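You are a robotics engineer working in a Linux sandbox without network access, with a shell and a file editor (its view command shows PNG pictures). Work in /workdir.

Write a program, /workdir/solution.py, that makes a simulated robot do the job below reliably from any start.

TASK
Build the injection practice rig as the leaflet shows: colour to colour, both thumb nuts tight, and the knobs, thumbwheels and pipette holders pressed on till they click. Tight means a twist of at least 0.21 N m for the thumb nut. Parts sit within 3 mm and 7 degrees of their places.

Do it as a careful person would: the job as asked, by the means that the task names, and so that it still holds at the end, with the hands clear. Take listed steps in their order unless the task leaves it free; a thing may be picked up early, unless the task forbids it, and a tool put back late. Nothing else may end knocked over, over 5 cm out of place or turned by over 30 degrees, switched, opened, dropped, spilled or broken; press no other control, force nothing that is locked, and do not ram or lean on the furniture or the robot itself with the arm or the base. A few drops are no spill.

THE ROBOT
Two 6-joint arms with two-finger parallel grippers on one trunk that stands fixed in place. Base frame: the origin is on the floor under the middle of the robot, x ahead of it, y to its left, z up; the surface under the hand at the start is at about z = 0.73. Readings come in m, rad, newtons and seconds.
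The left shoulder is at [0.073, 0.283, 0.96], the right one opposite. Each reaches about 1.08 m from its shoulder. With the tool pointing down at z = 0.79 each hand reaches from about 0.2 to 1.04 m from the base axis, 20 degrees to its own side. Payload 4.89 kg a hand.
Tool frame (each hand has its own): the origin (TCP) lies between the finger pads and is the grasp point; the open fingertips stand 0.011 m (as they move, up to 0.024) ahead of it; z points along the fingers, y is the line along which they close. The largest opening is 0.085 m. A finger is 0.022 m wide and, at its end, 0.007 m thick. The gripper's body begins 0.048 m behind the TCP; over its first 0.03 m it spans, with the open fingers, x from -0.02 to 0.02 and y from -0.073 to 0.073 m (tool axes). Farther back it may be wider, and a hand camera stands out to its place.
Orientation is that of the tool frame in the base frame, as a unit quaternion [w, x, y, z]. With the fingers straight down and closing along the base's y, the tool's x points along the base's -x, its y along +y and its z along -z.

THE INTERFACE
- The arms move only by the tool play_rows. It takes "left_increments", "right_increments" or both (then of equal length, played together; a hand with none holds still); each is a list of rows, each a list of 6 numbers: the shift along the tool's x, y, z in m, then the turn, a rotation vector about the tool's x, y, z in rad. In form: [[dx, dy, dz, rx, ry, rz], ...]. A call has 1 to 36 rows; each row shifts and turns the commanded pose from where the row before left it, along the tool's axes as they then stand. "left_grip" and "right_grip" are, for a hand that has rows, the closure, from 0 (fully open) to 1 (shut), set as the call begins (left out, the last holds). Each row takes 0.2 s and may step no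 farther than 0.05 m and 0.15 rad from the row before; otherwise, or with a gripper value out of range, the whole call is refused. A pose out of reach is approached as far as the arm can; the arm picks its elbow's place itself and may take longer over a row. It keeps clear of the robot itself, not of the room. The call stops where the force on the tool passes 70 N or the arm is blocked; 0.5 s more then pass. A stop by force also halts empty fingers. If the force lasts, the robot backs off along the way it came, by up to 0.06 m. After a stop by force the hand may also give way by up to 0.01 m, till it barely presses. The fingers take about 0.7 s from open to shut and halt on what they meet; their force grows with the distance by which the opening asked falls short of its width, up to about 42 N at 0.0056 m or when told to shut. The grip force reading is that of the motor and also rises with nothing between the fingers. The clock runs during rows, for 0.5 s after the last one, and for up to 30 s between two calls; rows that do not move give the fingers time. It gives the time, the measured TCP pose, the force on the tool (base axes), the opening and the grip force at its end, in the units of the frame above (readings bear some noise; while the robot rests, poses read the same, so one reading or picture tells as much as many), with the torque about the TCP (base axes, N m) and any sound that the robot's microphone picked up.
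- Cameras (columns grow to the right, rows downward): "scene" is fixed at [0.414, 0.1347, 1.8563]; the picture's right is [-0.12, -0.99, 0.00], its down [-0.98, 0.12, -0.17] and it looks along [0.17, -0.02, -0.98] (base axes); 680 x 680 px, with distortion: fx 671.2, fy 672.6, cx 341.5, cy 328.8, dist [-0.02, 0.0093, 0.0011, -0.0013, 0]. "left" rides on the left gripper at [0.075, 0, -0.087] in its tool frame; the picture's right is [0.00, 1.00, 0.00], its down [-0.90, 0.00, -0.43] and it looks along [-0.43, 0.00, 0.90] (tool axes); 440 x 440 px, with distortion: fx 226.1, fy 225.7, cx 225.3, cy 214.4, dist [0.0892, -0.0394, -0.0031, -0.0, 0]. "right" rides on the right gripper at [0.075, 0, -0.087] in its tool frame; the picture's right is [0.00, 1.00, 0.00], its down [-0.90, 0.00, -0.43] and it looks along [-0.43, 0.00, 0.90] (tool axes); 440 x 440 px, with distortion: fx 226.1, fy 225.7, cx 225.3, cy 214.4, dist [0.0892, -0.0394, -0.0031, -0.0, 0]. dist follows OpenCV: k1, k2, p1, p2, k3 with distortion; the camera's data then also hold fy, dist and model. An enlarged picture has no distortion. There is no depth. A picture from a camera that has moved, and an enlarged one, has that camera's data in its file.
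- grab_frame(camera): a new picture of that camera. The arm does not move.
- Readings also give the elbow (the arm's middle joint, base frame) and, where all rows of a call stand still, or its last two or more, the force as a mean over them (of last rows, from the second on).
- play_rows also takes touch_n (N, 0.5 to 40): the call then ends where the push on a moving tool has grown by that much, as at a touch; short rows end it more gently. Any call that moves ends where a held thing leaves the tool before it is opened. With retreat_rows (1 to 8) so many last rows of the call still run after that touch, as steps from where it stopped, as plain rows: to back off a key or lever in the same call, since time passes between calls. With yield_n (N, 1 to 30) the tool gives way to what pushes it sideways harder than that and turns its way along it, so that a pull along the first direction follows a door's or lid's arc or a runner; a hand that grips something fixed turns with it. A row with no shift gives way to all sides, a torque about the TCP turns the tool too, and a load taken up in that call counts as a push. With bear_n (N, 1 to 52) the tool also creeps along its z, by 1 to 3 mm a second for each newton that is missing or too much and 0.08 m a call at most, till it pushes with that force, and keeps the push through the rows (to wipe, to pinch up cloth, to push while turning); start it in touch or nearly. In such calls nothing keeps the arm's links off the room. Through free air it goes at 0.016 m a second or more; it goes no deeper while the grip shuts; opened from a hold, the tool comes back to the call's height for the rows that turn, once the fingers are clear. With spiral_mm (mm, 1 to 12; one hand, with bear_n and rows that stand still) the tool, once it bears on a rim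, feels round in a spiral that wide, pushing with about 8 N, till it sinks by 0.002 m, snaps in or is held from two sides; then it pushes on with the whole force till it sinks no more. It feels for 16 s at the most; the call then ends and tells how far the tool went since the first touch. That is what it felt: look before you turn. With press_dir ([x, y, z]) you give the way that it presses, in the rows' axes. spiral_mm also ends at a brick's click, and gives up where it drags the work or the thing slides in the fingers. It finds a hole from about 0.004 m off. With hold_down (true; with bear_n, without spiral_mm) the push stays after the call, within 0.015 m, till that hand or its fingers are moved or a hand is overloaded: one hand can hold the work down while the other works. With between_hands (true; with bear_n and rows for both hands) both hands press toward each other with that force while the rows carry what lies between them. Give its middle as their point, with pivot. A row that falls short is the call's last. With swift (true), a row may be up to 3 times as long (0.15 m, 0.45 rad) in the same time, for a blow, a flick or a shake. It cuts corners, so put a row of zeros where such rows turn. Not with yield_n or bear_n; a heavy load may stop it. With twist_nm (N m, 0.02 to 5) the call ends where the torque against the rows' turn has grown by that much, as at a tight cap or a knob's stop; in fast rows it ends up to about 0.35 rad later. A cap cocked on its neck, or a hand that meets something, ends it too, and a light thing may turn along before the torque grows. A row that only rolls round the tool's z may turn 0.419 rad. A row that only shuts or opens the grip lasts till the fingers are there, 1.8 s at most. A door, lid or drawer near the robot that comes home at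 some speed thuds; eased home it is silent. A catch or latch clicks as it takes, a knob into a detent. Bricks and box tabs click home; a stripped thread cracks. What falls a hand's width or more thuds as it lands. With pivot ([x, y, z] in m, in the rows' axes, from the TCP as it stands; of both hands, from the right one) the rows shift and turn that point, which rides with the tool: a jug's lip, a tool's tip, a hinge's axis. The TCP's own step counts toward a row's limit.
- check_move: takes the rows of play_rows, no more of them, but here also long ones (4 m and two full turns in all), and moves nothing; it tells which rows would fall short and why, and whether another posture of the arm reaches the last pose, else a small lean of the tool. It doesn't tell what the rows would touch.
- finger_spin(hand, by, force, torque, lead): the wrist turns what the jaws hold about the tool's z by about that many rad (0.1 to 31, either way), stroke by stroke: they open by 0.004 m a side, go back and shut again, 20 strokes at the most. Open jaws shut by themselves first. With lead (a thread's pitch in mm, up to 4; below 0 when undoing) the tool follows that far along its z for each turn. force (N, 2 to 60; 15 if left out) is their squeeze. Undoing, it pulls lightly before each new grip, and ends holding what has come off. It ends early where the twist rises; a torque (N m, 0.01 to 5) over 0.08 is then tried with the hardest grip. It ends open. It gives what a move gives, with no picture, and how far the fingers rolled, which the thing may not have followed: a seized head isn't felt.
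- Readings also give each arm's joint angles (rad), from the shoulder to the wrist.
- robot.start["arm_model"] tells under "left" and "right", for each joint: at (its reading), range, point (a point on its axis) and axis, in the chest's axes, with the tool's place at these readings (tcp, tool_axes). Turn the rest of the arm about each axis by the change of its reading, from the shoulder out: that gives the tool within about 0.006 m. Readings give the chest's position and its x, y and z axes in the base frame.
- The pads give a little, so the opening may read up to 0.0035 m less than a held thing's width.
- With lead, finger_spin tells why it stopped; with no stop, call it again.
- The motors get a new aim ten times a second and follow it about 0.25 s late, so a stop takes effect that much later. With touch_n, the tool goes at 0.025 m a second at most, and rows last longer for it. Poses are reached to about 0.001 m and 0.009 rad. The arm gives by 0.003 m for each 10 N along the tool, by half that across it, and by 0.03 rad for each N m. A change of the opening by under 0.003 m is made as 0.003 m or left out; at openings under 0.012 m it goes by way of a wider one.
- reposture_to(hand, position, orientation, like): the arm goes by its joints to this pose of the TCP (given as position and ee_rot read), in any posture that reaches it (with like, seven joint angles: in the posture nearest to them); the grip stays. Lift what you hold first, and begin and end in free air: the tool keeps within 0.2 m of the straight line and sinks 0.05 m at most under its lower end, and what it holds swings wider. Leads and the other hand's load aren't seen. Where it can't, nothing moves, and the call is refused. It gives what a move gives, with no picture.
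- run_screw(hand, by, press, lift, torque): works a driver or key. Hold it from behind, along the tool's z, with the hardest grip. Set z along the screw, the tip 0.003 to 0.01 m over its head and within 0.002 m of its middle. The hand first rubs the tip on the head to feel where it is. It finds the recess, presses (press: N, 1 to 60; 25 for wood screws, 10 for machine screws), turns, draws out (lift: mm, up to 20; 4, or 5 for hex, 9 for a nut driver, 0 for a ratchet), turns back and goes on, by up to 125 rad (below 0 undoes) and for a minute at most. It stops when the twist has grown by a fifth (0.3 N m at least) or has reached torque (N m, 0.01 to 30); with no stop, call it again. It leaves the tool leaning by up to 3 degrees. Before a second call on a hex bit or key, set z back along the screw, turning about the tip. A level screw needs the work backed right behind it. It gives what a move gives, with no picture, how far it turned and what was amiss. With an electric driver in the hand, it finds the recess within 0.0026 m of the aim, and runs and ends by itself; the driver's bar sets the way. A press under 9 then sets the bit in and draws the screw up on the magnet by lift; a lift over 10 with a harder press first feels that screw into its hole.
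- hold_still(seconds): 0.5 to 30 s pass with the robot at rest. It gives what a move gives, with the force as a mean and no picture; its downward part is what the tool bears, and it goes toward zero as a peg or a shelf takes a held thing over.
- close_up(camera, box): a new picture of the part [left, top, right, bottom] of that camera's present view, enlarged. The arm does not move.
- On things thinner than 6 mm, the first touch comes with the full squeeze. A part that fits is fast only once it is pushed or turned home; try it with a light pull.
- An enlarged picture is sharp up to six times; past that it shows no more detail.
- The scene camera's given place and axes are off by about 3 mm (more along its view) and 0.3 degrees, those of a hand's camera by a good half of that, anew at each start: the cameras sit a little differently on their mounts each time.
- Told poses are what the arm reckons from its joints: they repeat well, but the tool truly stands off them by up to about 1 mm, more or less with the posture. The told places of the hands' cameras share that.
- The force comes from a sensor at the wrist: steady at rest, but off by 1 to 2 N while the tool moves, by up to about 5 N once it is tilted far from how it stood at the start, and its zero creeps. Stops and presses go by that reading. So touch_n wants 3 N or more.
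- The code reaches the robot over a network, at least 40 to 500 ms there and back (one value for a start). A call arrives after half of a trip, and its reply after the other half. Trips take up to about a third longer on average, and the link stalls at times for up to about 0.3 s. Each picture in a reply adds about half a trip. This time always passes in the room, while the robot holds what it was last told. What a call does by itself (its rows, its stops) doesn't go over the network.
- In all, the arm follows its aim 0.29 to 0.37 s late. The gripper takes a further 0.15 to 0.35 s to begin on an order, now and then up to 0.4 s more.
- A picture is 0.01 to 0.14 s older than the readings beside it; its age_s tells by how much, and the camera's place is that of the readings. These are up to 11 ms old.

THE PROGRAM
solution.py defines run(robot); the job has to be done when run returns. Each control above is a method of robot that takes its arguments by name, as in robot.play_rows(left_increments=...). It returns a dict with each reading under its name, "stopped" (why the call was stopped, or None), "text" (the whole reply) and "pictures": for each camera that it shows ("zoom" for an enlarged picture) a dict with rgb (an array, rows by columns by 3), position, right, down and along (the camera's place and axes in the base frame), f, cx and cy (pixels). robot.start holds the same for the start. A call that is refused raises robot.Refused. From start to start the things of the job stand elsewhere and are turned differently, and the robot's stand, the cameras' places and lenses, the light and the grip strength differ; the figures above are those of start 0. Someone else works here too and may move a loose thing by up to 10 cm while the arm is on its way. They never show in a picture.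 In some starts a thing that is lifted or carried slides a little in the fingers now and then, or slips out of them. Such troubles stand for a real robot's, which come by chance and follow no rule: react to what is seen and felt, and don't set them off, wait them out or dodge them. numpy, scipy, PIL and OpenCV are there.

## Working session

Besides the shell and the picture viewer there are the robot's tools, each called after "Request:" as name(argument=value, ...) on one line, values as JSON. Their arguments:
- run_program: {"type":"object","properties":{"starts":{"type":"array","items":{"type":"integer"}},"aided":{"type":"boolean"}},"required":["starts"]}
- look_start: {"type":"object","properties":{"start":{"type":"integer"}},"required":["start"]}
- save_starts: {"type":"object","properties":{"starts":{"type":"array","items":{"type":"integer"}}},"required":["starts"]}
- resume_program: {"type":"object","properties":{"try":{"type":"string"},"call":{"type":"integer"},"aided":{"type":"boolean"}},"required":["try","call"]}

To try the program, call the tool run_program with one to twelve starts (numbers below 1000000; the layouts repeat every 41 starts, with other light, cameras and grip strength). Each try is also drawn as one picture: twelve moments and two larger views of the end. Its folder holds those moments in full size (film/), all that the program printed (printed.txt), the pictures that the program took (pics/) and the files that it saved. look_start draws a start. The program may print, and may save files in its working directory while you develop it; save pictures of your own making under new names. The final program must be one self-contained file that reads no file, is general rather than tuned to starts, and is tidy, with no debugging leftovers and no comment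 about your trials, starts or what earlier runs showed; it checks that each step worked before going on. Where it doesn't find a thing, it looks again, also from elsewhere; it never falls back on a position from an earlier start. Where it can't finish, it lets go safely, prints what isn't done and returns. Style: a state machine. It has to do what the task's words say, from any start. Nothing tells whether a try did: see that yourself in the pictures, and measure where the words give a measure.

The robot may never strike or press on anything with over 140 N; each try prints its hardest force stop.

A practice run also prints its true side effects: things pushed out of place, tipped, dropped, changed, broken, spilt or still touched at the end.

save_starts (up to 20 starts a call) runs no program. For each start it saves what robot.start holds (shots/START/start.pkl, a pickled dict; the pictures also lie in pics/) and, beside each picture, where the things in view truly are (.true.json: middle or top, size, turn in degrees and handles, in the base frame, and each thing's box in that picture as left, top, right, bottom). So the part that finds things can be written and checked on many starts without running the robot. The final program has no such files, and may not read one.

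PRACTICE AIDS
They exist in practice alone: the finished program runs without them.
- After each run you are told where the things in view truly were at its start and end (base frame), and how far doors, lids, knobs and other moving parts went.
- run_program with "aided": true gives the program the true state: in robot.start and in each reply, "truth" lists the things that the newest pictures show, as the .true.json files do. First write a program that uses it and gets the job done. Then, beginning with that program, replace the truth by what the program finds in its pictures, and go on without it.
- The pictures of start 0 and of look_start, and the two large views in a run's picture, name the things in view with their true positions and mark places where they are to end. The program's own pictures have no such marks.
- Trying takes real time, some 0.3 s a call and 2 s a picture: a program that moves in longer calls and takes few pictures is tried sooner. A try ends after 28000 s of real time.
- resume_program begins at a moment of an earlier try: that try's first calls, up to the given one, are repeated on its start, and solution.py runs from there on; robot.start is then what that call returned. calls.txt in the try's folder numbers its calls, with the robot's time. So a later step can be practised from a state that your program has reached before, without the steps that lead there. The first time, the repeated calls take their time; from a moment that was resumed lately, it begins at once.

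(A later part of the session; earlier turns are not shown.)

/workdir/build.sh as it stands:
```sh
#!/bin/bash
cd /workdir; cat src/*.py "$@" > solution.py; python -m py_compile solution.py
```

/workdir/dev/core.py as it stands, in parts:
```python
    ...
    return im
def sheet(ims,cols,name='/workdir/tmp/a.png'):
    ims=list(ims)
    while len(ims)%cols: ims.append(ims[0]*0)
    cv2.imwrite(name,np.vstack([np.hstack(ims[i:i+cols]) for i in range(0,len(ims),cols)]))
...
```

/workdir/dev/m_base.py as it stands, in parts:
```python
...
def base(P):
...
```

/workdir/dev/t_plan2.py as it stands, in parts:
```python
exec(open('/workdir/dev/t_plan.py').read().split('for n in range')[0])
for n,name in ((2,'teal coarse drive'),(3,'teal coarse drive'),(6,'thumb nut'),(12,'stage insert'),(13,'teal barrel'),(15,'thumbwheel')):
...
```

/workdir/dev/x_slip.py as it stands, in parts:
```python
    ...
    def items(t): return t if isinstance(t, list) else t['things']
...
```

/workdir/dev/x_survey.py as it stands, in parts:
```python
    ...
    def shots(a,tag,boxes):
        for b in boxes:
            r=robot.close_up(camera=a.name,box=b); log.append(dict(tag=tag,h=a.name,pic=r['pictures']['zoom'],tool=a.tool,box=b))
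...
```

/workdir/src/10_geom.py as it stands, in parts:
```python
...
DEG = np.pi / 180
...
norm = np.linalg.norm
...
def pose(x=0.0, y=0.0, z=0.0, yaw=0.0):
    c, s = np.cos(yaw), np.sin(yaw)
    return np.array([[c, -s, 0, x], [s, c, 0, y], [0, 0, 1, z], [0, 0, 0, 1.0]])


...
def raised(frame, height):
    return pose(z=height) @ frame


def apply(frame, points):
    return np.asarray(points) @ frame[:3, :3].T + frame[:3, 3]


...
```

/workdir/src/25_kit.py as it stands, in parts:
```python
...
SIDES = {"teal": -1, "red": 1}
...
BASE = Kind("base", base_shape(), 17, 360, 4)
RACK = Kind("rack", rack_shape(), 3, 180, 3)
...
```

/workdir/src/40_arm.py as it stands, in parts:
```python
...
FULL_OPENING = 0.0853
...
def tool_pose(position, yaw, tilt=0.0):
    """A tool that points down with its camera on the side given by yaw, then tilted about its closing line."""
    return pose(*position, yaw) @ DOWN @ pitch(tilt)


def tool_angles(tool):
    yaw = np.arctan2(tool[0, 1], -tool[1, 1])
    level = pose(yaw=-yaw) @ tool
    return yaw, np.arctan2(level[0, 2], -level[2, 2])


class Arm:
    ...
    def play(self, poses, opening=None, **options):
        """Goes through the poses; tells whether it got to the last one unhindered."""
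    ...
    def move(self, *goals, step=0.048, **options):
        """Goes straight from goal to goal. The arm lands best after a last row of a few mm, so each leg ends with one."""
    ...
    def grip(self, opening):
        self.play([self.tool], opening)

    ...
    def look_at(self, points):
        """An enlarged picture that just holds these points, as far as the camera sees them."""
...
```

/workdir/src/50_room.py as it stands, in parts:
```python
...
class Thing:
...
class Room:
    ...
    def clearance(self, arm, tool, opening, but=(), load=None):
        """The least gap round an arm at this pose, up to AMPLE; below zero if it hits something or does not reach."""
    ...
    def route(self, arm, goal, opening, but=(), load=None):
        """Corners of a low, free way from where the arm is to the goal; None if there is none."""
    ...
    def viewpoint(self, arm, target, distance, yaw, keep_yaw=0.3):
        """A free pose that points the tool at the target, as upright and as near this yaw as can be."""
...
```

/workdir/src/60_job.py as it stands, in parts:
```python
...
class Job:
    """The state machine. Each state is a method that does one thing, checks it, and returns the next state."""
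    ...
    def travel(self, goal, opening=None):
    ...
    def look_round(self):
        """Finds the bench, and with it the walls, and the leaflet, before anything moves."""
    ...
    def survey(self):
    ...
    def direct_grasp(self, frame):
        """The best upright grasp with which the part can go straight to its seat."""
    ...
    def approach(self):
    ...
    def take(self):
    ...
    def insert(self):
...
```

Request:
run_program(starts=[1,0,2,3], aided=true)

```text
start 1: the program ran to its end; ended at 198 s after 104 calls; force stops 0; side effects: none; picture: runs/016_start1/film.png
truly, at the start (base frame, m): injection rig base middle [0.62, 0.281, 0.776], turned -85.0 degrees; riser block middle [0.441, 0.307, 0.737], turned 151.0 degrees; teal coarse drive middle [0.422, 0.485, 0.745], turned -163.0 degrees; fine drive middle [0.468, 0.222, 0.739], turned -29.0 degrees; gold holder arm middle [0.889, 0.618, 0.74], turned 129.0 degrees; teal injector barrel middle [0.674, 0.495, 0.757], turned -106.0 degrees; riser block middle [0.629, -0.013, 0.737], turned 24.0 degrees; red coarse drive middle [0.469, 0.058, 0.745], turned -70.0 degrees; fine drive middle [0.839, -0.024, 0.739], turned 46.0 degrees; gold holder arm middle [0.441, -0.047, 0.74], turned -83.0 degrees; red injector barrel middle [0.55, 0.042, 0.757], turned 162.0 degrees; round stage insert middle [0.457, 0.604, 0.737], turned 37.0 degrees; practice dish middle [0.711, -0.046, 0.736], turned -173.0 degrees; thumb nut middle [0.747, 0.505, 0.738], turned 108.0 degrees; blue drive knob middle [0.594, 0.582, 0.739], turned -160.0 degrees; black injector thumbwheel middle [0.698, 0.577, 0.738], turned 174.0 degrees
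truly, at the end (base frame, m): injection rig base middle [0.62, 0.281, 0.776], turned -85.0 degrees; riser block middle [0.441, 0.307, 0.737], turned 151.0 degrees; teal coarse drive middle [0.422, 0.485, 0.745], turned -163.0 degrees; fine drive middle [0.468, 0.222, 0.739], turned -29.0 degrees; gold holder arm middle [0.889, 0.618, 0.74], turned 129.0 degrees; teal injector barrel middle [0.674, 0.495, 0.757], turned -106.0 degrees; riser block middle [0.629, -0.013, 0.737], turned 24.0 degrees; red coarse drive middle [0.467, 0.055, 0.745], turned -67.0 degrees; fine drive middle [0.839, -0.024, 0.739], turned 46.0 degrees; gold holder arm middle [0.441, -0.047, 0.74], turned -83.0 degrees; red injector barrel middle [0.55, 0.042, 0.757], turned 162.0 degrees; round stage insert middle [0.457, 0.604, 0.737], turned 37.0 degrees; practice dish middle [0.711, -0.046, 0.736], turned -173.0 degrees; thumb nut middle [0.747, 0.505, 0.738], turned 108.0 degrees; blue drive knob middle [0.594, 0.582, 0.739], turned -160.0 degrees; teal pipette holder middle [0.737, 0.357, 0.783], turned -72.0 degrees

start 0: the program ran to its end; ended at 213 s after 102 calls; force stops 0; side effects: none; picture: runs/016_start0/film.png
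truly, at the start (base frame, m): injection rig base middle [0.556, 0.124, 0.776], turned -170.0 degrees; riser block middle [0.636, 0.416, 0.737], turned -133.0 degrees; teal coarse drive middle [0.876, 0.516, 0.745], turned 113.0 degrees; fine drive middle [0.637, 0.528, 0.739], turned 169.0 degrees; gold holder arm middle [0.511, 0.306, 0.74], turned -152.0 degrees; teal injector barrel middle [0.56, 0.442, 0.757], turned -168.0 degrees; riser block middle [0.617, -0.043, 0.737], turned -84.0 degrees; red coarse drive middle [0.436, -0.054, 0.745], turned 40.0 degrees; fine drive middle [0.686, -0.08, 0.739], turned 6.0 degrees; gold holder arm middle [0.43, -0.181, 0.74], turned -164.0 degrees; red injector barrel middle [0.754, -0.034, 0.757], turned 33.0 degrees; round stage insert middle [0.761, 0.382, 0.737], turned -70.0 degrees; practice dish middle [0.886, -0.147, 0.736], turned 93.0 degrees; thumb nut middle [0.903, 0.437, 0.738], turned 42.0 degrees; blue drive knob middle [0.575, 0.545, 0.739], turned 71.0 degrees; black injector thumbwheel middle [0.682, 0.321, 0.738], turned 147.0 degrees
truly, at the end (base frame, m): injection rig base middle [0.556, 0.124, 0.776], turned -170.0 degrees; riser block middle [0.636, 0.416, 0.737], turned -133.0 degrees; teal coarse drive middle [0.876, 0.516, 0.745], turned 113.0 degrees; fine drive middle [0.637, 0.528, 0.739], turned 169.0 degrees; gold holder arm middle [0.511, 0.306, 0.74], turned -152.0 degrees; teal injector barrel middle [0.56, 0.442, 0.757], turned -168.0 degrees; riser block middle [0.617, -0.043, 0.737], turned -84.0 degrees; red coarse drive middle [0.468, -0.029, 0.745], turned 66.0 degrees; fine drive middle [0.686, -0.08, 0.739], turned 6.0 degrees; gold holder arm middle [0.43, -0.181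, 0.74], turned -164.0 degrees; red injector barrel middle [0.754, -0.034, 0.757], turned 33.0 degrees; round stage insert middle [0.761, 0.382, 0.737], turned -70.0 degrees; practice dish middle [0.886, -0.147, 0.736], turned 93.0 degrees; thumb nut middle [0.903, 0.437, 0.738], turned 42.0 degrees; blue drive knob middle [0.575, 0.545, 0.739], turned 71.0 degrees; black injector thumbwheel middle [0.682, 0.321, 0.738], turned 147.0 degrees

start 2: the program ran to its end; ended at 201 s after 101 calls; force stops 0; side effects: none; picture: runs/016_start2/film.png
truly, at the start (base frame, m): injection rig base middle [0.668, 0.139, 0.776], turned -91.0 degrees; riser block middle [0.773, 0.336, 0.737], turned -83.0 degrees; teal coarse drive middle [0.662, 0.491, 0.745], turned 1.0 degrees; fine drive middle [0.517, 0.537, 0.739], turned 161.0 degrees; gold holder arm middle [0.507, 0.392, 0.74], turned -169.0 degrees; teal injector barrel middle [0.724, 0.479, 0.757], turned -163.0 degrees; riser block middle [0.513, 0.203, 0.737], turned -74.0 degrees; red coarse drive middle [0.527, 0.028, 0.745], turned -81.0 degrees; fine drive middle [0.654, -0.133, 0.739], turned -3.0 degrees; gold holder arm middle [0.475, -0.19, 0.74], turned 44.0 degrees; red injector barrel middle [0.737, -0.121, 0.757], turned 73.0 degrees; round stage insert middle [0.883, 0.406, 0.737], turned 179.0 degrees; practice dish middle [0.797, -0.124, 0.736], turned 16.0 degrees; thumb nut middle [0.705, 0.364, 0.738], turned -124.0 degrees; blue drive knob middle [0.787, 0.516, 0.739], turned 110.0 degrees; black injector thumbwheel middle [0.434, 0.184, 0.738], turned -114.0 degrees
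truly, at the end (base frame, m): injection rig base middle [0.668, 0.139, 0.776], turned -91.0 degrees; riser block middle [0.773, 0.336, 0.737], turned -83.0 degrees; teal coarse drive middle [0.662, 0.491, 0.745], turned 1.0 degrees; fine drive middle [0.517, 0.537, 0.739], turned 161.0 degrees; gold holder arm middle [0.507, 0.392, 0.74], turned -169.0 degrees; teal injector barrel middle [0.724, 0.479, 0.757], turned -163.0 degrees; riser block middle [0.513, 0.203, 0.737], turned -74.0 degrees; red coarse drive middle [0.526, 0.003, 0.745], turned -81.0 degrees; fine drive middle [0.654, -0.133, 0.739], turned -3.0 degrees; gold holder arm middle [0.475, -0.19, 0.74], turned 44.0 degrees; red injector barrel middle [0.737, -0.121, 0.757], turned 73.0 degrees; round stage insert middle [0.883, 0.406, 0.737], turned 179.0 degrees; practice dish middle [0.797, -0.124, 0.736], turned 16.0 degrees; thumb nut middle [0.705, 0.364, 0.738], turned -124.0 degrees; blue drive knob middle [0.787, 0.516, 0.739], turned 110.0 degrees; black injector thumbwheel middle [0.434, 0.184, 0.738], turned -114.0 degrees

start 3: the program ran to its end; ended at 199 s after 105 calls; force stops 0; side effects: none; picture: runs/016_start3/film.png
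truly, at the start (base frame, m): injection rig base middle [0.748, 0.143, 0.776], turned -91.0 degrees; riser block middle [0.724, 0.38, 0.737], turned -168.0 degrees; teal coarse drive middle [1.055, 0.401, 0.745], turned 66.0 degrees; fine drive middle [0.823, 0.362, 0.739], turned 69.0 degrees; gold holder arm middle [0.582, 0.305, 0.74], turned -52.0 degrees; teal injector barrel middle [0.859, 0.443, 0.757], turned 53.0 degrees; riser block middle [0.622, 0.104, 0.737], turned -102.0 degrees; red coarse drive middle [0.686, -0.088, 0.745], turned -12.0 degrees; fine drive middle [0.879, -0.159, 0.739], turned -85.0 degrees; gold holder arm middle [0.72, -0.197, 0.74], turned -85.0 degrees; red injector barrel middle [0.759, -0.05, 0.757], turned 74.0 degrees; round stage insert middle [0.763, 0.488, 0.737], turned -30.0 degrees; practice dish middle [0.807, -0.112, 0.736], turned -58.0 degrees; thumb nut middle [0.608, 0.173, 0.738], turned -174.0 degrees; blue drive knob middle [0.671, 0.523, 0.739], turned -157.0 degrees; black injector thumbwheel middle [0.842, 0.516, 0.738], turned 167.0 degrees
truly, at the end (base frame, m): injection rig base middle [0.748, 0.143, 0.776], turned -91.0 degrees; riser block middle [0.724, 0.38, 0.737], turned -168.0 degrees; teal coarse drive middle [1.055, 0.401, 0.745], turned 66.0 degrees; fine drive middle [0.823, 0.362, 0.739], turned 69.0 degrees; gold holder arm middle [0.582, 0.305, 0.74], turned -52.0 degrees; teal injector barrel middle [0.859, 0.443, 0.757], turned 53.0 degrees; riser block middle [0.622, 0.104, 0.737], turned -102.0 degrees; red coarse drive middle [0.69, -0.092, 0.745], turned -12.0 degrees; fine drive middle [0.879, -0.159, 0.739], turned -85.0 degrees; gold holder arm middle [0.72, -0.197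, 0.74], turned -85.0 degrees; red injector barrel middle [0.759, -0.05, 0.757], turned 74.0 degrees; round stage insert middle [0.763, 0.488, 0.737], turned -30.0 degrees; practice dish middle [0.807, -0.112, 0.736], turned -58.0 degrees; thumb nut middle [0.608, 0.173, 0.738], turned -174.0 degrees; blue drive knob middle [0.671, 0.523, 0.739], turned -157.0 degrees; black injector thumbwheel middle [0.842, 0.516, 0.738], turned 167.0 degrees
```

```bash
cd /workdir; for d in runs/016_*; do echo $d; cat $d/slip.txt | sed 's/  */ /g; s/stopped in //; s/ \[\]//' | cut -c1-120 | tr '\n' ';'; echo; done
```

```text
runs/016_start0
0 [0. 0.6 0.4] 0 0.05;1 [ 0.8 -0.3 0.4] 1 0.05;2 [ 0.2 0.5 -0.2] 0 0.05;3 [-0.4 0. 0.7] 0 0.05;4 [ 7.2 2.6 -126.3] 0 0.0248 row 4 (right hand): the held thing left the tool; the comma;5 [-0.1 -0.2 -0. ] 0 0.05;6 [0.7 0.7 0.5] 0 0.05;7 [0.2 1.3 0.1] 0 0.05;8 [-0.1 0.4 1.4] 0 0.05;9 [ 0.8 -0.1 0.9] 0 0.05;10 [0. 0.8 1. ] 0 0.05;11 [0.2 0.8 1.3] 0 0.05;12 [-0.5 0.8 0.8] 1 0.05;13 [ 22.3 16.3 -129.5] 0 0.0393 row 5 (right hand): the held thing left the tool; the comma;
runs/016_start1
0 [0. 0. 1.1] 0 0.0502;1 [-0.1 0. -0. ] 0 0.0502;2 [-0.9 -0.1 0.6] 0 0.0502;3 [-0.1 -0.3 0.4] 0 0.0502;4 [-1. -0.8 0.8] 0 0.0502;5 [ 0. -0.6 -4.7] 1 0.0502;6 [-1.1 -1. 0.4] 1 0.0502;7 [ 0.3 0.2 -130.1] 0 0.0277 row 5 (left hand): the held thing left the tool; the comman ['heard: thud'];8 [-0.3 0.2 1.5] 0 0.0502;9 [1.3 0.2 0.9] 0 0.0502;10 [-0.8 -0.3 -5. ] 1 0.0502;11 [ 0.4 -0.1 0.3] 0 0.0502;12 [-1. -0.5 0.4] 1 0.0502;13 [-0.2 0. -0.4] 1 0.0502;
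runs/016_start2
0 [-0.1 0.3 0.5] 0 0.0499;1 [-0.9 -0.7 0.2] 0 0.0499;2 [0.3 0. 0.1] 1 0.0499;3 [ 0.7 -0.3 -0. ] 0 0.0499;4 [-0.6 -0.2 -6.6] 1 0.0499;5 [ 1.6 0.7 -10.2] 1 0.0499;6 [-1.4 0. -5. ] 2 0.0499;7 [-1. -0.6 0.6] 0 0.0499;8 [-1. -0.1 1.3] 0 0.0499;9 [ 0.7 -0.2 1. ] 0 0.0499;10 [ -6.2 -5.2 -19.6] 0 0.0391 row 24 (right hand): the held thing left the tool; the comm;11 [ 3.7 -16.1 -25.3] 0 0.0293 row 3 (right hand): the held thing left the tool; the comma;12 [ 1.2 -2.9 -23.7] 0 0.0384 row 23 (right hand): the held thing left the tool; the comm ['heard: thud'];13 [ 0.8 0.1 -0.5] 0 0.0499;
runs/016_start3
0 [ 0.3 -0.3 -0.4] 0 0.05;1 [ 0.3 -1.2 0.4] 0 0.05;2 [ 0.5 -1.3 1.3] 1 0.05;3 [ 0.5 0.8 -0. ] 0 0.05;4 [ 0.7 -0.1 1.1] 0 0.05;5 [0.2 0.1 1. ] 0 0.05;6 [-0.3 -0.5 0.5] 0 0.05;7 [ 0.3 -1.7 1.3] 0 0.05;8 [-0.2 -0.5 0.1] 0 0.05;9 [-0.1 0. 0.1] 0 0.05;10 [-0.2 0. 1.1] 1 0.05;11 [0.3 0.1 0.8] 1 0.05;12 [-0.1 -0.6 0.4] 0 0.05;13 [ 0.2 0.7 -0. ] 0 0.05;
```

```bash
cd /workdir && cat > dev/x_drop.py <<'EOF'


import pickle, traceback
Job.trace = lambda *a, **k: None
def run(robot):
    try: go(robot)
    except Exception: print(traceback.format_exc()[-500:])

def go(robot):
    last = {}
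    class Spy:
        start, Refused = robot.start, robot.Refused
        def __getattr__(s, n):
            def call(**k):
                last['r'] = getattr(robot, n)(**k); return last['r']
            return call
    job = Job(Spy()); job.look_round(); job.survey(); room = job.room
    rng = np.random.default_rng(int(abs(job.base.frame[0, 3]) * 1e3))
    data = []; log = open('drops.txt', 'w')
    things = [t for t in room.things if t.kind not in (BASE, RACK)]
    rng.shuffle(things)
    def shot(arm, pts):
        arm.look_at(pts); r = last['r']
        return dict(pic={k: v for k, v in r['pictures']['zoom'].items()}, tool=arm.tool.copy(), opening=arm.opening, corr=arm.correction.copy(), truth=r.get('truth'))
    for thing in things:
        try:
            kind = thing.kind
            job.step = next(s for s in job.steps if s.kind is kind); job.thing = thing; job.held = None
            job.seat_tools = lambda *a: [(1, 0)]
            job.grasp = job.direct_grasp(thing.frame)
            if job.grasp is None: continue
            nxt = job.approach()
            if nxt.__name__ != 'take': continue
            before = last['r'].get('truth')
            if job.take().__name__ != 'carry': room.things.remove(thing); continue
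            arm = job.arm
            for _ in range(60):
                u = rng.random()
                if u < 0.5: p = apply(job.base.frame, [rng.uniform(-0.18, 0.18), rng.uniform(-0.085, 0.085), 0])
                else: p = apply(room.bench, [rng.uniform(0.15, 0.42), rng.uniform(0.1, 0.62), 0])
                tilt = 0 if rng.random() < 0.35 else rng.choice([-40, 55, 65]) * DEG
                yaw = tool_angles(arm.tool)[0] + rng.uniform(-0.5, 0.5); a = rng.uniform(0, 6.3); way = np.array([np.cos(a), np.sin(a), 0])
                load = apply(job.held, kind.shape.skin); goal = None
                for h in np.arange(0.045, 0.17, 0.015):
                    g = tool_pose(p + (0, 0, h), yaw, tilt)
                    if all(room.clearance(arm, pose(*(way * d)) @ g, FULL_OPENING, [thing], load) > 0.018 for d in (-0.08, -0.04, 0, 0.04)):
                        goal = g; break
                if goal is not None and room.route(arm, pose(*(way * -0.08)) @ goal, arm.opening, [thing], load): break
            job.travel(pose(*(way * -0.08)) @ goal)
            arm.play([pose(*(way * d)) @ goal for d in (-0.05, -0.02, 0.01, 0.04)], FULL_OPENING)
            job.held = None; room.things.remove(thing)
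            state = [(t.kind.name, t.frame.copy(), getattr(t, 'tag', None)) for t in room.things]
            yaw = tool_angles(arm.tool)[0]; shots = []; close = []; where = None
            for dx, dy in ((0.06, 0), (-0.1, 0.12), (-0.1, -0.12)):
                v = room.viewpoint(arm, p + apply(pose(yaw=yaw), [dx, dy, 0]), 0.2, yaw)
                if v is None: continue
                job.travel(v)
                shots.append(shot(arm, p + [(i, j, 0.02) for i in (-0.11, 0.11) for j in (-0.11, 0.11)]))
                tr = shots[-1]['truth']; tr = tr if isinstance(tr, list) else tr['things']
                word = {'thumb nut': 'nut', 'fine drive': 'fine', 'gold arm': 'gold'}.get(kind.name, kind.name.split()[-1] if kind.name.split()[-1] != 'drive' else 'coarse')
                mine = [t for t in tr if word in t['name'] and (kind.name.split()[0] not in SIDES or kind.name.split()[0] in t['name']) and not (word == 'holder' and 'gold' in t['name'])
                        and all(norm(np.array(t['centre'][:2]) - o.frame[:2, 3]) > 0.006 for o in room.things if o.kind is kind)]
                if mine and where is None: where = min(mine, key=lambda t: norm(np.array(t['centre'][:2]) - p[:2]))
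                if where: close.append(shot(arm, np.array(where['centre']) + [(i, j, 0) for i in (-1, 1) for j in (-1, 1)] * np.array(min(kind.shape.radius, 0.05) + 0.008)))
            print(len(data), kind.name, round(tilt / DEG), np.round(p, 3), where and (where['centre'], where['tilt']), file=log, flush=True)
            data.append(dict(kind=kind.name, p=p, state=state, shots=shots, close=close, where=where, bench=room.bench, leaflet=room.leaflet, arm=arm.name))
            pickle.dump(data, open('drops.pkl', 'wb'))
            if where:
                t = Thing(kind, pose(*(np.array(where['centre']) - (0, 0, kind.face / 2)), where['yaw'] * DEG)); t.tag = len(data) - 1; room.things.append(t)
        except Trouble as e:
            print('trouble', e, file=log, flush=True)
            if job.held is not None: job.arm.grip(FULL_OPENING); job.held = None
            job.arm.move(raised(job.arm.tool, 0.08))
EOF
./build.sh dev/x_drop.py
```

```text
(no output)
```

Request:
run_program(starts=[5,7,9,11], aided=true)

```text
start 5: the program ran to its end; ended at 280 s after 152 calls; force stops 0; side effects: none; picture: runs/017_start5/film.png
truly, at the start (base frame, m): injection rig base middle [0.581, 0.222, 0.776], turned -87.0 degrees; riser block middle [0.408, 0.416, 0.737], turned 164.0 degrees; teal coarse drive middle [0.544, 0.51, 0.745], turned -163.0 degrees; fine drive middle [0.719, 0.415, 0.739], turned -173.0 degrees; gold holder arm middle [0.344, 0.298, 0.74], turned 114.0 degrees; teal injector barrel middle [0.446, 0.533, 0.757], turned 24.0 degrees; riser block middle [0.609, -0.035, 0.737], turned -101.0 degrees; red coarse drive middle [0.432, 0.109, 0.745], turned -25.0 degrees; fine drive middle [0.43, -0.146, 0.739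], turned 41.0 degrees; gold holder arm middle [0.458, -0.026, 0.74], turned 23.0 degrees; red injector barrel middle [0.763, -0.059, 0.757], turned 64.0 degrees; round stage insert middle [0.433, 0.257, 0.737], turned 131.0 degrees; practice dish middle [0.779, -0.117, 0.736], turned 73.0 degrees; thumb nut middle [0.703, 0.524, 0.738], turned 166.0 degrees; blue drive knob middle [0.653, 0.482, 0.739], turned 53.0 degrees; black injector thumbwheel middle [0.57, 0.619, 0.738], turned 7.0 degrees
truly, at the end (base frame, m): 
line 743, in play
    self.read(self.robot.play_rows(**options))
              ~~~~~~~~~~~~~~~~~~~~^^^^^^^^^^^
  File "solution.py", line 1353, in call
    last['r'] = getattr(robot, n)(**k); return last['r']
                ~~~~~~~~~~~~~~~~~^^^^^
           ~~~~~~~~~~~~^^
Refused: row 1 steps farther than a row can; nothing moved

start 7: the program ran to its end; ended at 111 s after 63 calls; force stops 0; side effects: none; picture: runs/017_start7/film.png
truly, at the start (base frame, m): injection rig base middle [0.701, 0.156, 0.776], turned -94.0 degrees; riser block middle [0.546, 0.305, 0.737], turned -99.0 degrees; teal coarse drive middle [0.716, 0.427, 0.745], turned 71.0 degrees; fine drive middle [0.903, 0.423, 0.739], turned 120.0 degrees; gold holder arm middle [0.484, 0.339, 0.74], turned 76.0 degrees; teal injector barrel middle [0.523, 0.455, 0.757], turned 144.0 degrees; riser block middle [0.53, 0.102, 0.737], turned 58.0 degrees; red coarse drive middle [0.532, -0.123, 0.745], turned -87.0 degrees; fine drive middle [0.507, -0.232, 0.739], turned -132.0 degrees; gold holder arm middle [0.761, -0.152, 0.74], turned -8.0 degrees; red injector barrel middle [0.649, -0.046, 0.757], turned 11.0 degrees; round stage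 insert middle [0.814, 0.367, 0.737], turned 3.0 degrees; practice dish middle [0.716, -0.061, 0.736], turned -89.0 degrees; thumb nut middle [0.836, 0.457, 0.738], turned 53.0 degrees; blue drive knob middle [0.78, 0.506, 0.739], turned -118.0 degrees; black injector thumbwheel middle [0.712, 0.515, 0.738], turned 146.0 degrees
truly, at the end (base frame, m): injection rig base middle [0.701, 0.156, 0.776], turned -94.0 degrees; riser block middle [0.546, 0.305, 0.737], turned -99.0 degrees; teal coarse drive middle [0.716, 0.427, 0.745], turned 71.0 degrees; fine drive middle [0.903, 0.423, 0.739], turned 120.0 degrees; gold holder arm middle [0.484, 0.339, 0.74], turned 76.0 degrees; teal injector barrel middle [0.523, 0.455, 0.757], turned 144.0 degrees; riser block middle [0.53, 0.102, 0.737], turned 58.0 degrees; fine drive middle [0.507, -0.232, 0.739], turned -132.0 degrees; gold holder arm middle [0.761, -0.152, 0.74], turned -8.0 degrees; red injector barrel middle [0.649, -0.046, 0.757], turned 11.0 degrees; round stage insert middle [0.814, 0.367, 0.737], turned 3.0 degrees; practice dish middle [0.553, 0.265, 0.743], turned -67.0 degrees; thumb nut middle [0.836, 0.457, 0.738], turned 53.0 degrees; blue drive knob middle [0.78, 0.506, 0.739], turned -118.0 degrees; black injector thumbwheel middle [0.712, 0.515, 0.738], turned 146.0 degrees; teal pipette holder middle [0.855, 0.177, 0.783], turned -98.0 degrees
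line 743, in play
    self.read(self.robot.play_rows(**options))
              ~~~~~~~~~~~~~~~~~~~~^^^^^^^^^^^
  File "solution.py", line 1353, in call
    last['r'] = getattr(robot, n)(**k); return last['r']
                ~~~~~~~~~~~~~~~~~^^^^^
           ~~~~~~~~~~~~^^
Refused: row 1 steps farther than a row can; nothing moved

start 9: the program ran to its end; ended at 458 s after 264 calls; force stops 0; side effects: none; picture: runs/017_start9/film.png
truly, at the start (base frame, m): injection rig base middle [0.749, 0.189, 0.776], turned -89.0 degrees; riser block middle [0.954, 0.419, 0.737], turned -104.0 degrees; teal coarse drive middle [0.82, 0.425, 0.745], turned -129.0 degrees; fine drive middle [0.615, 0.177, 0.739], turned 141.0 degrees; gold holder arm middle [0.889, 0.33, 0.74], turned -90.0 degrees; teal injector barrel middle [0.671, 0.444, 0.757], turned 17.0 degrees; riser block middle [0.94, -0.196, 0.737], turned -117.0 degrees; red coarse drive middle [0.585, -0.069, 0.745], turned 9.0 degrees; fine drive middle [0.567, 0.099, 0.739], turned -18.0 degrees; gold holder arm middle [0.709, -0.11, 0.74], turned 156.0 degrees; red injector barrel middle [0.661, -0.05, 0.757], turned 164.0 degrees; round stage insert middle [0.58, 0.419, 0.737], turned -124.0 degrees; practice dish middle [0.813, -0.094, 0.736], turned -28.0 degrees; thumb nut middle [0.611, 0.542, 0.738], turned 23.0 degrees; blue drive knob middle [0.701, 0.503, 0.739], turned -129.0 degrees; black injector thumbwheel middle [0.613, 0.325, 0.738], turned -103.0 degrees
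truly, at the end (base frame, m): injection rig base middle [0.749, 0.189, 0.776], turned -89.0 degrees; riser block middle [0.954, 0.419, 0.737], turned -104.0 degrees; teal coarse drive middle [0.82, 0.425, 0.745], turned -129.0 degrees; fine drive middle [0.748, -0.205, 0.748], turned 19.0 degrees; gold holder arm middle [0.863, 0.183, 0.747], turned -126.0 degrees; teal injector barrel middle [0.671, 0.444, 0.757], turned 17.0 degrees; riser block middle [0.71, 0.173, 0.753], turned -144.0 degrees; red coarse drive middle [0.634, 0.224, 0.755], turned -167.0 degrees; fine drive middle [0.841, 0.088, 0.751], turned -22.0 degrees; gold holder arm middle [0.712, 0.114, 0.77], turned -180.0 degrees; red injector barrel middle [0.649, 0.157, 0.741], turned 2.0 degrees; round stage insert middle [0.58, 0.419, 0.737], turned -124.0 degrees; practice dish middle [0.785, 0.178, 0.758], turned -22.0 degrees; thumb nut middle [0.611, 0.542, 0.738], turned 23.0 degrees; blue drive knob middle [0.701, 0.503, 0.739], turned -129.0 degrees; black injector thumbwheel middle [0.725, 0.325, 0.754], turned -115.0 degrees

start 11: the program ran to its end; ended at 388 s after 254 calls; force stops 0; side effects: none; picture: runs/017_start11/film.png
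truly, at the start (base frame, m): injection rig base middle [0.639, 0.158, 0.776], turned -88.0 degrees; riser block middle [0.507, 0.492, 0.737], turned -28.0 degrees; teal coarse drive middle [0.592, 0.491, 0.745], turned -151.0 degrees; fine drive middle [0.747, 0.372, 0.739], turned 69.0 degrees; gold holder arm middle [0.454, 0.164, 0.74], turned 40.0 degrees; teal injector barrel middle [0.751, 0.296, 0.757], turned -70.0 degrees; riser block middle [0.499, -0.141, 0.737], turned 19.0 degrees; red coarse drive middle [0.447, 0.048, 0.745], turned 111.0 degrees; fine drive middle [0.495, -0.041, 0.739], turned -38.0 degrees; gold holder arm middle [0.4, -0.168, 0.74], turned -149.0 degrees; red injector barrel middle [0.754, -0.026, 0.757], turned -147.0 degrees; round stage insert middle [0.838, 0.406, 0.737], turned 98.0 degrees; practice dish middle [0.826, -0.167, 0.736], turned 164.0 degrees; thumb nut middle [0.746, 0.523, 0.738], turned 113.0 degrees; blue drive knob middle [0.505, 0.259, 0.739], turned -124.0 degrees; black injector thumbwheel middle [0.811, 0.489, 0.738], turned -18.0 degrees
truly, at the end (base frame, m):
```

```bash
cd /workdir; for d in runs/017_*; do echo $d; cat $d/drops.txt | sed 's/  */ /g' | awk -F'[][]' '{print $1, $4, $5}' | tr '\n' ';'; echo; done
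```

```text
runs/017_start11
0 knob 0   ;1 red barrel -40   ;2 red pipette holder -40   ;3 dish 0   ;4 fine drive 0   ;5 gold arm 0   ;6 teal pipette holder 0   ;7 knob -40   ;8 thumb nut 65   ;9 riser -40   ;10 fine drive -40   ;11 stage insert 0   ;trouble touched on the way down  ;12 thumbwheel -40   ;13 teal barrel 0   ;14 gold arm 0   ;
runs/017_start5
0 red pipette holder 0   ;1 fine drive 55  0.635, -0.021, 0.749 , 21);2 red barrel 0  0.731, -0.103, 0.741 , 90);3 dish 55  0.635, 0.337, 0.752 , 0);4 riser 0  0.713, 0.19, 0.737 , 0);5 stage insert 55   ;
runs/017_start7
0 dish 0  0.553, 0.265, 0.743 , 25);
runs/017_start9
0 knob 0   ;1 red pipette holder 0   ;2 gold arm -40  0.863, 0.183, 0.747 , 4);3 thumb nut 0   ;4 riser 0  0.71, 0.173, 0.753 , 0);5 thumbwheel 0   ;6 fine drive -40  0.748, -0.205, 0.748 , 90);7 teal pipette holder 55   ;8 gold arm 0  0.712, 0.114, 0.77 , 0);9 thumbwheel 0  0.725, 0.325, 0.754 , 0);10 red barrel 55  0.668, 0.159, 0.741 , 90);11 dish -40  0.785, 0.178, 0.758 , 9);12 red coarse drive 0  0.634, 0.224, 0.755 , 90);13 fine drive 0  0.841, 0.088, 0.751 , 168);
```

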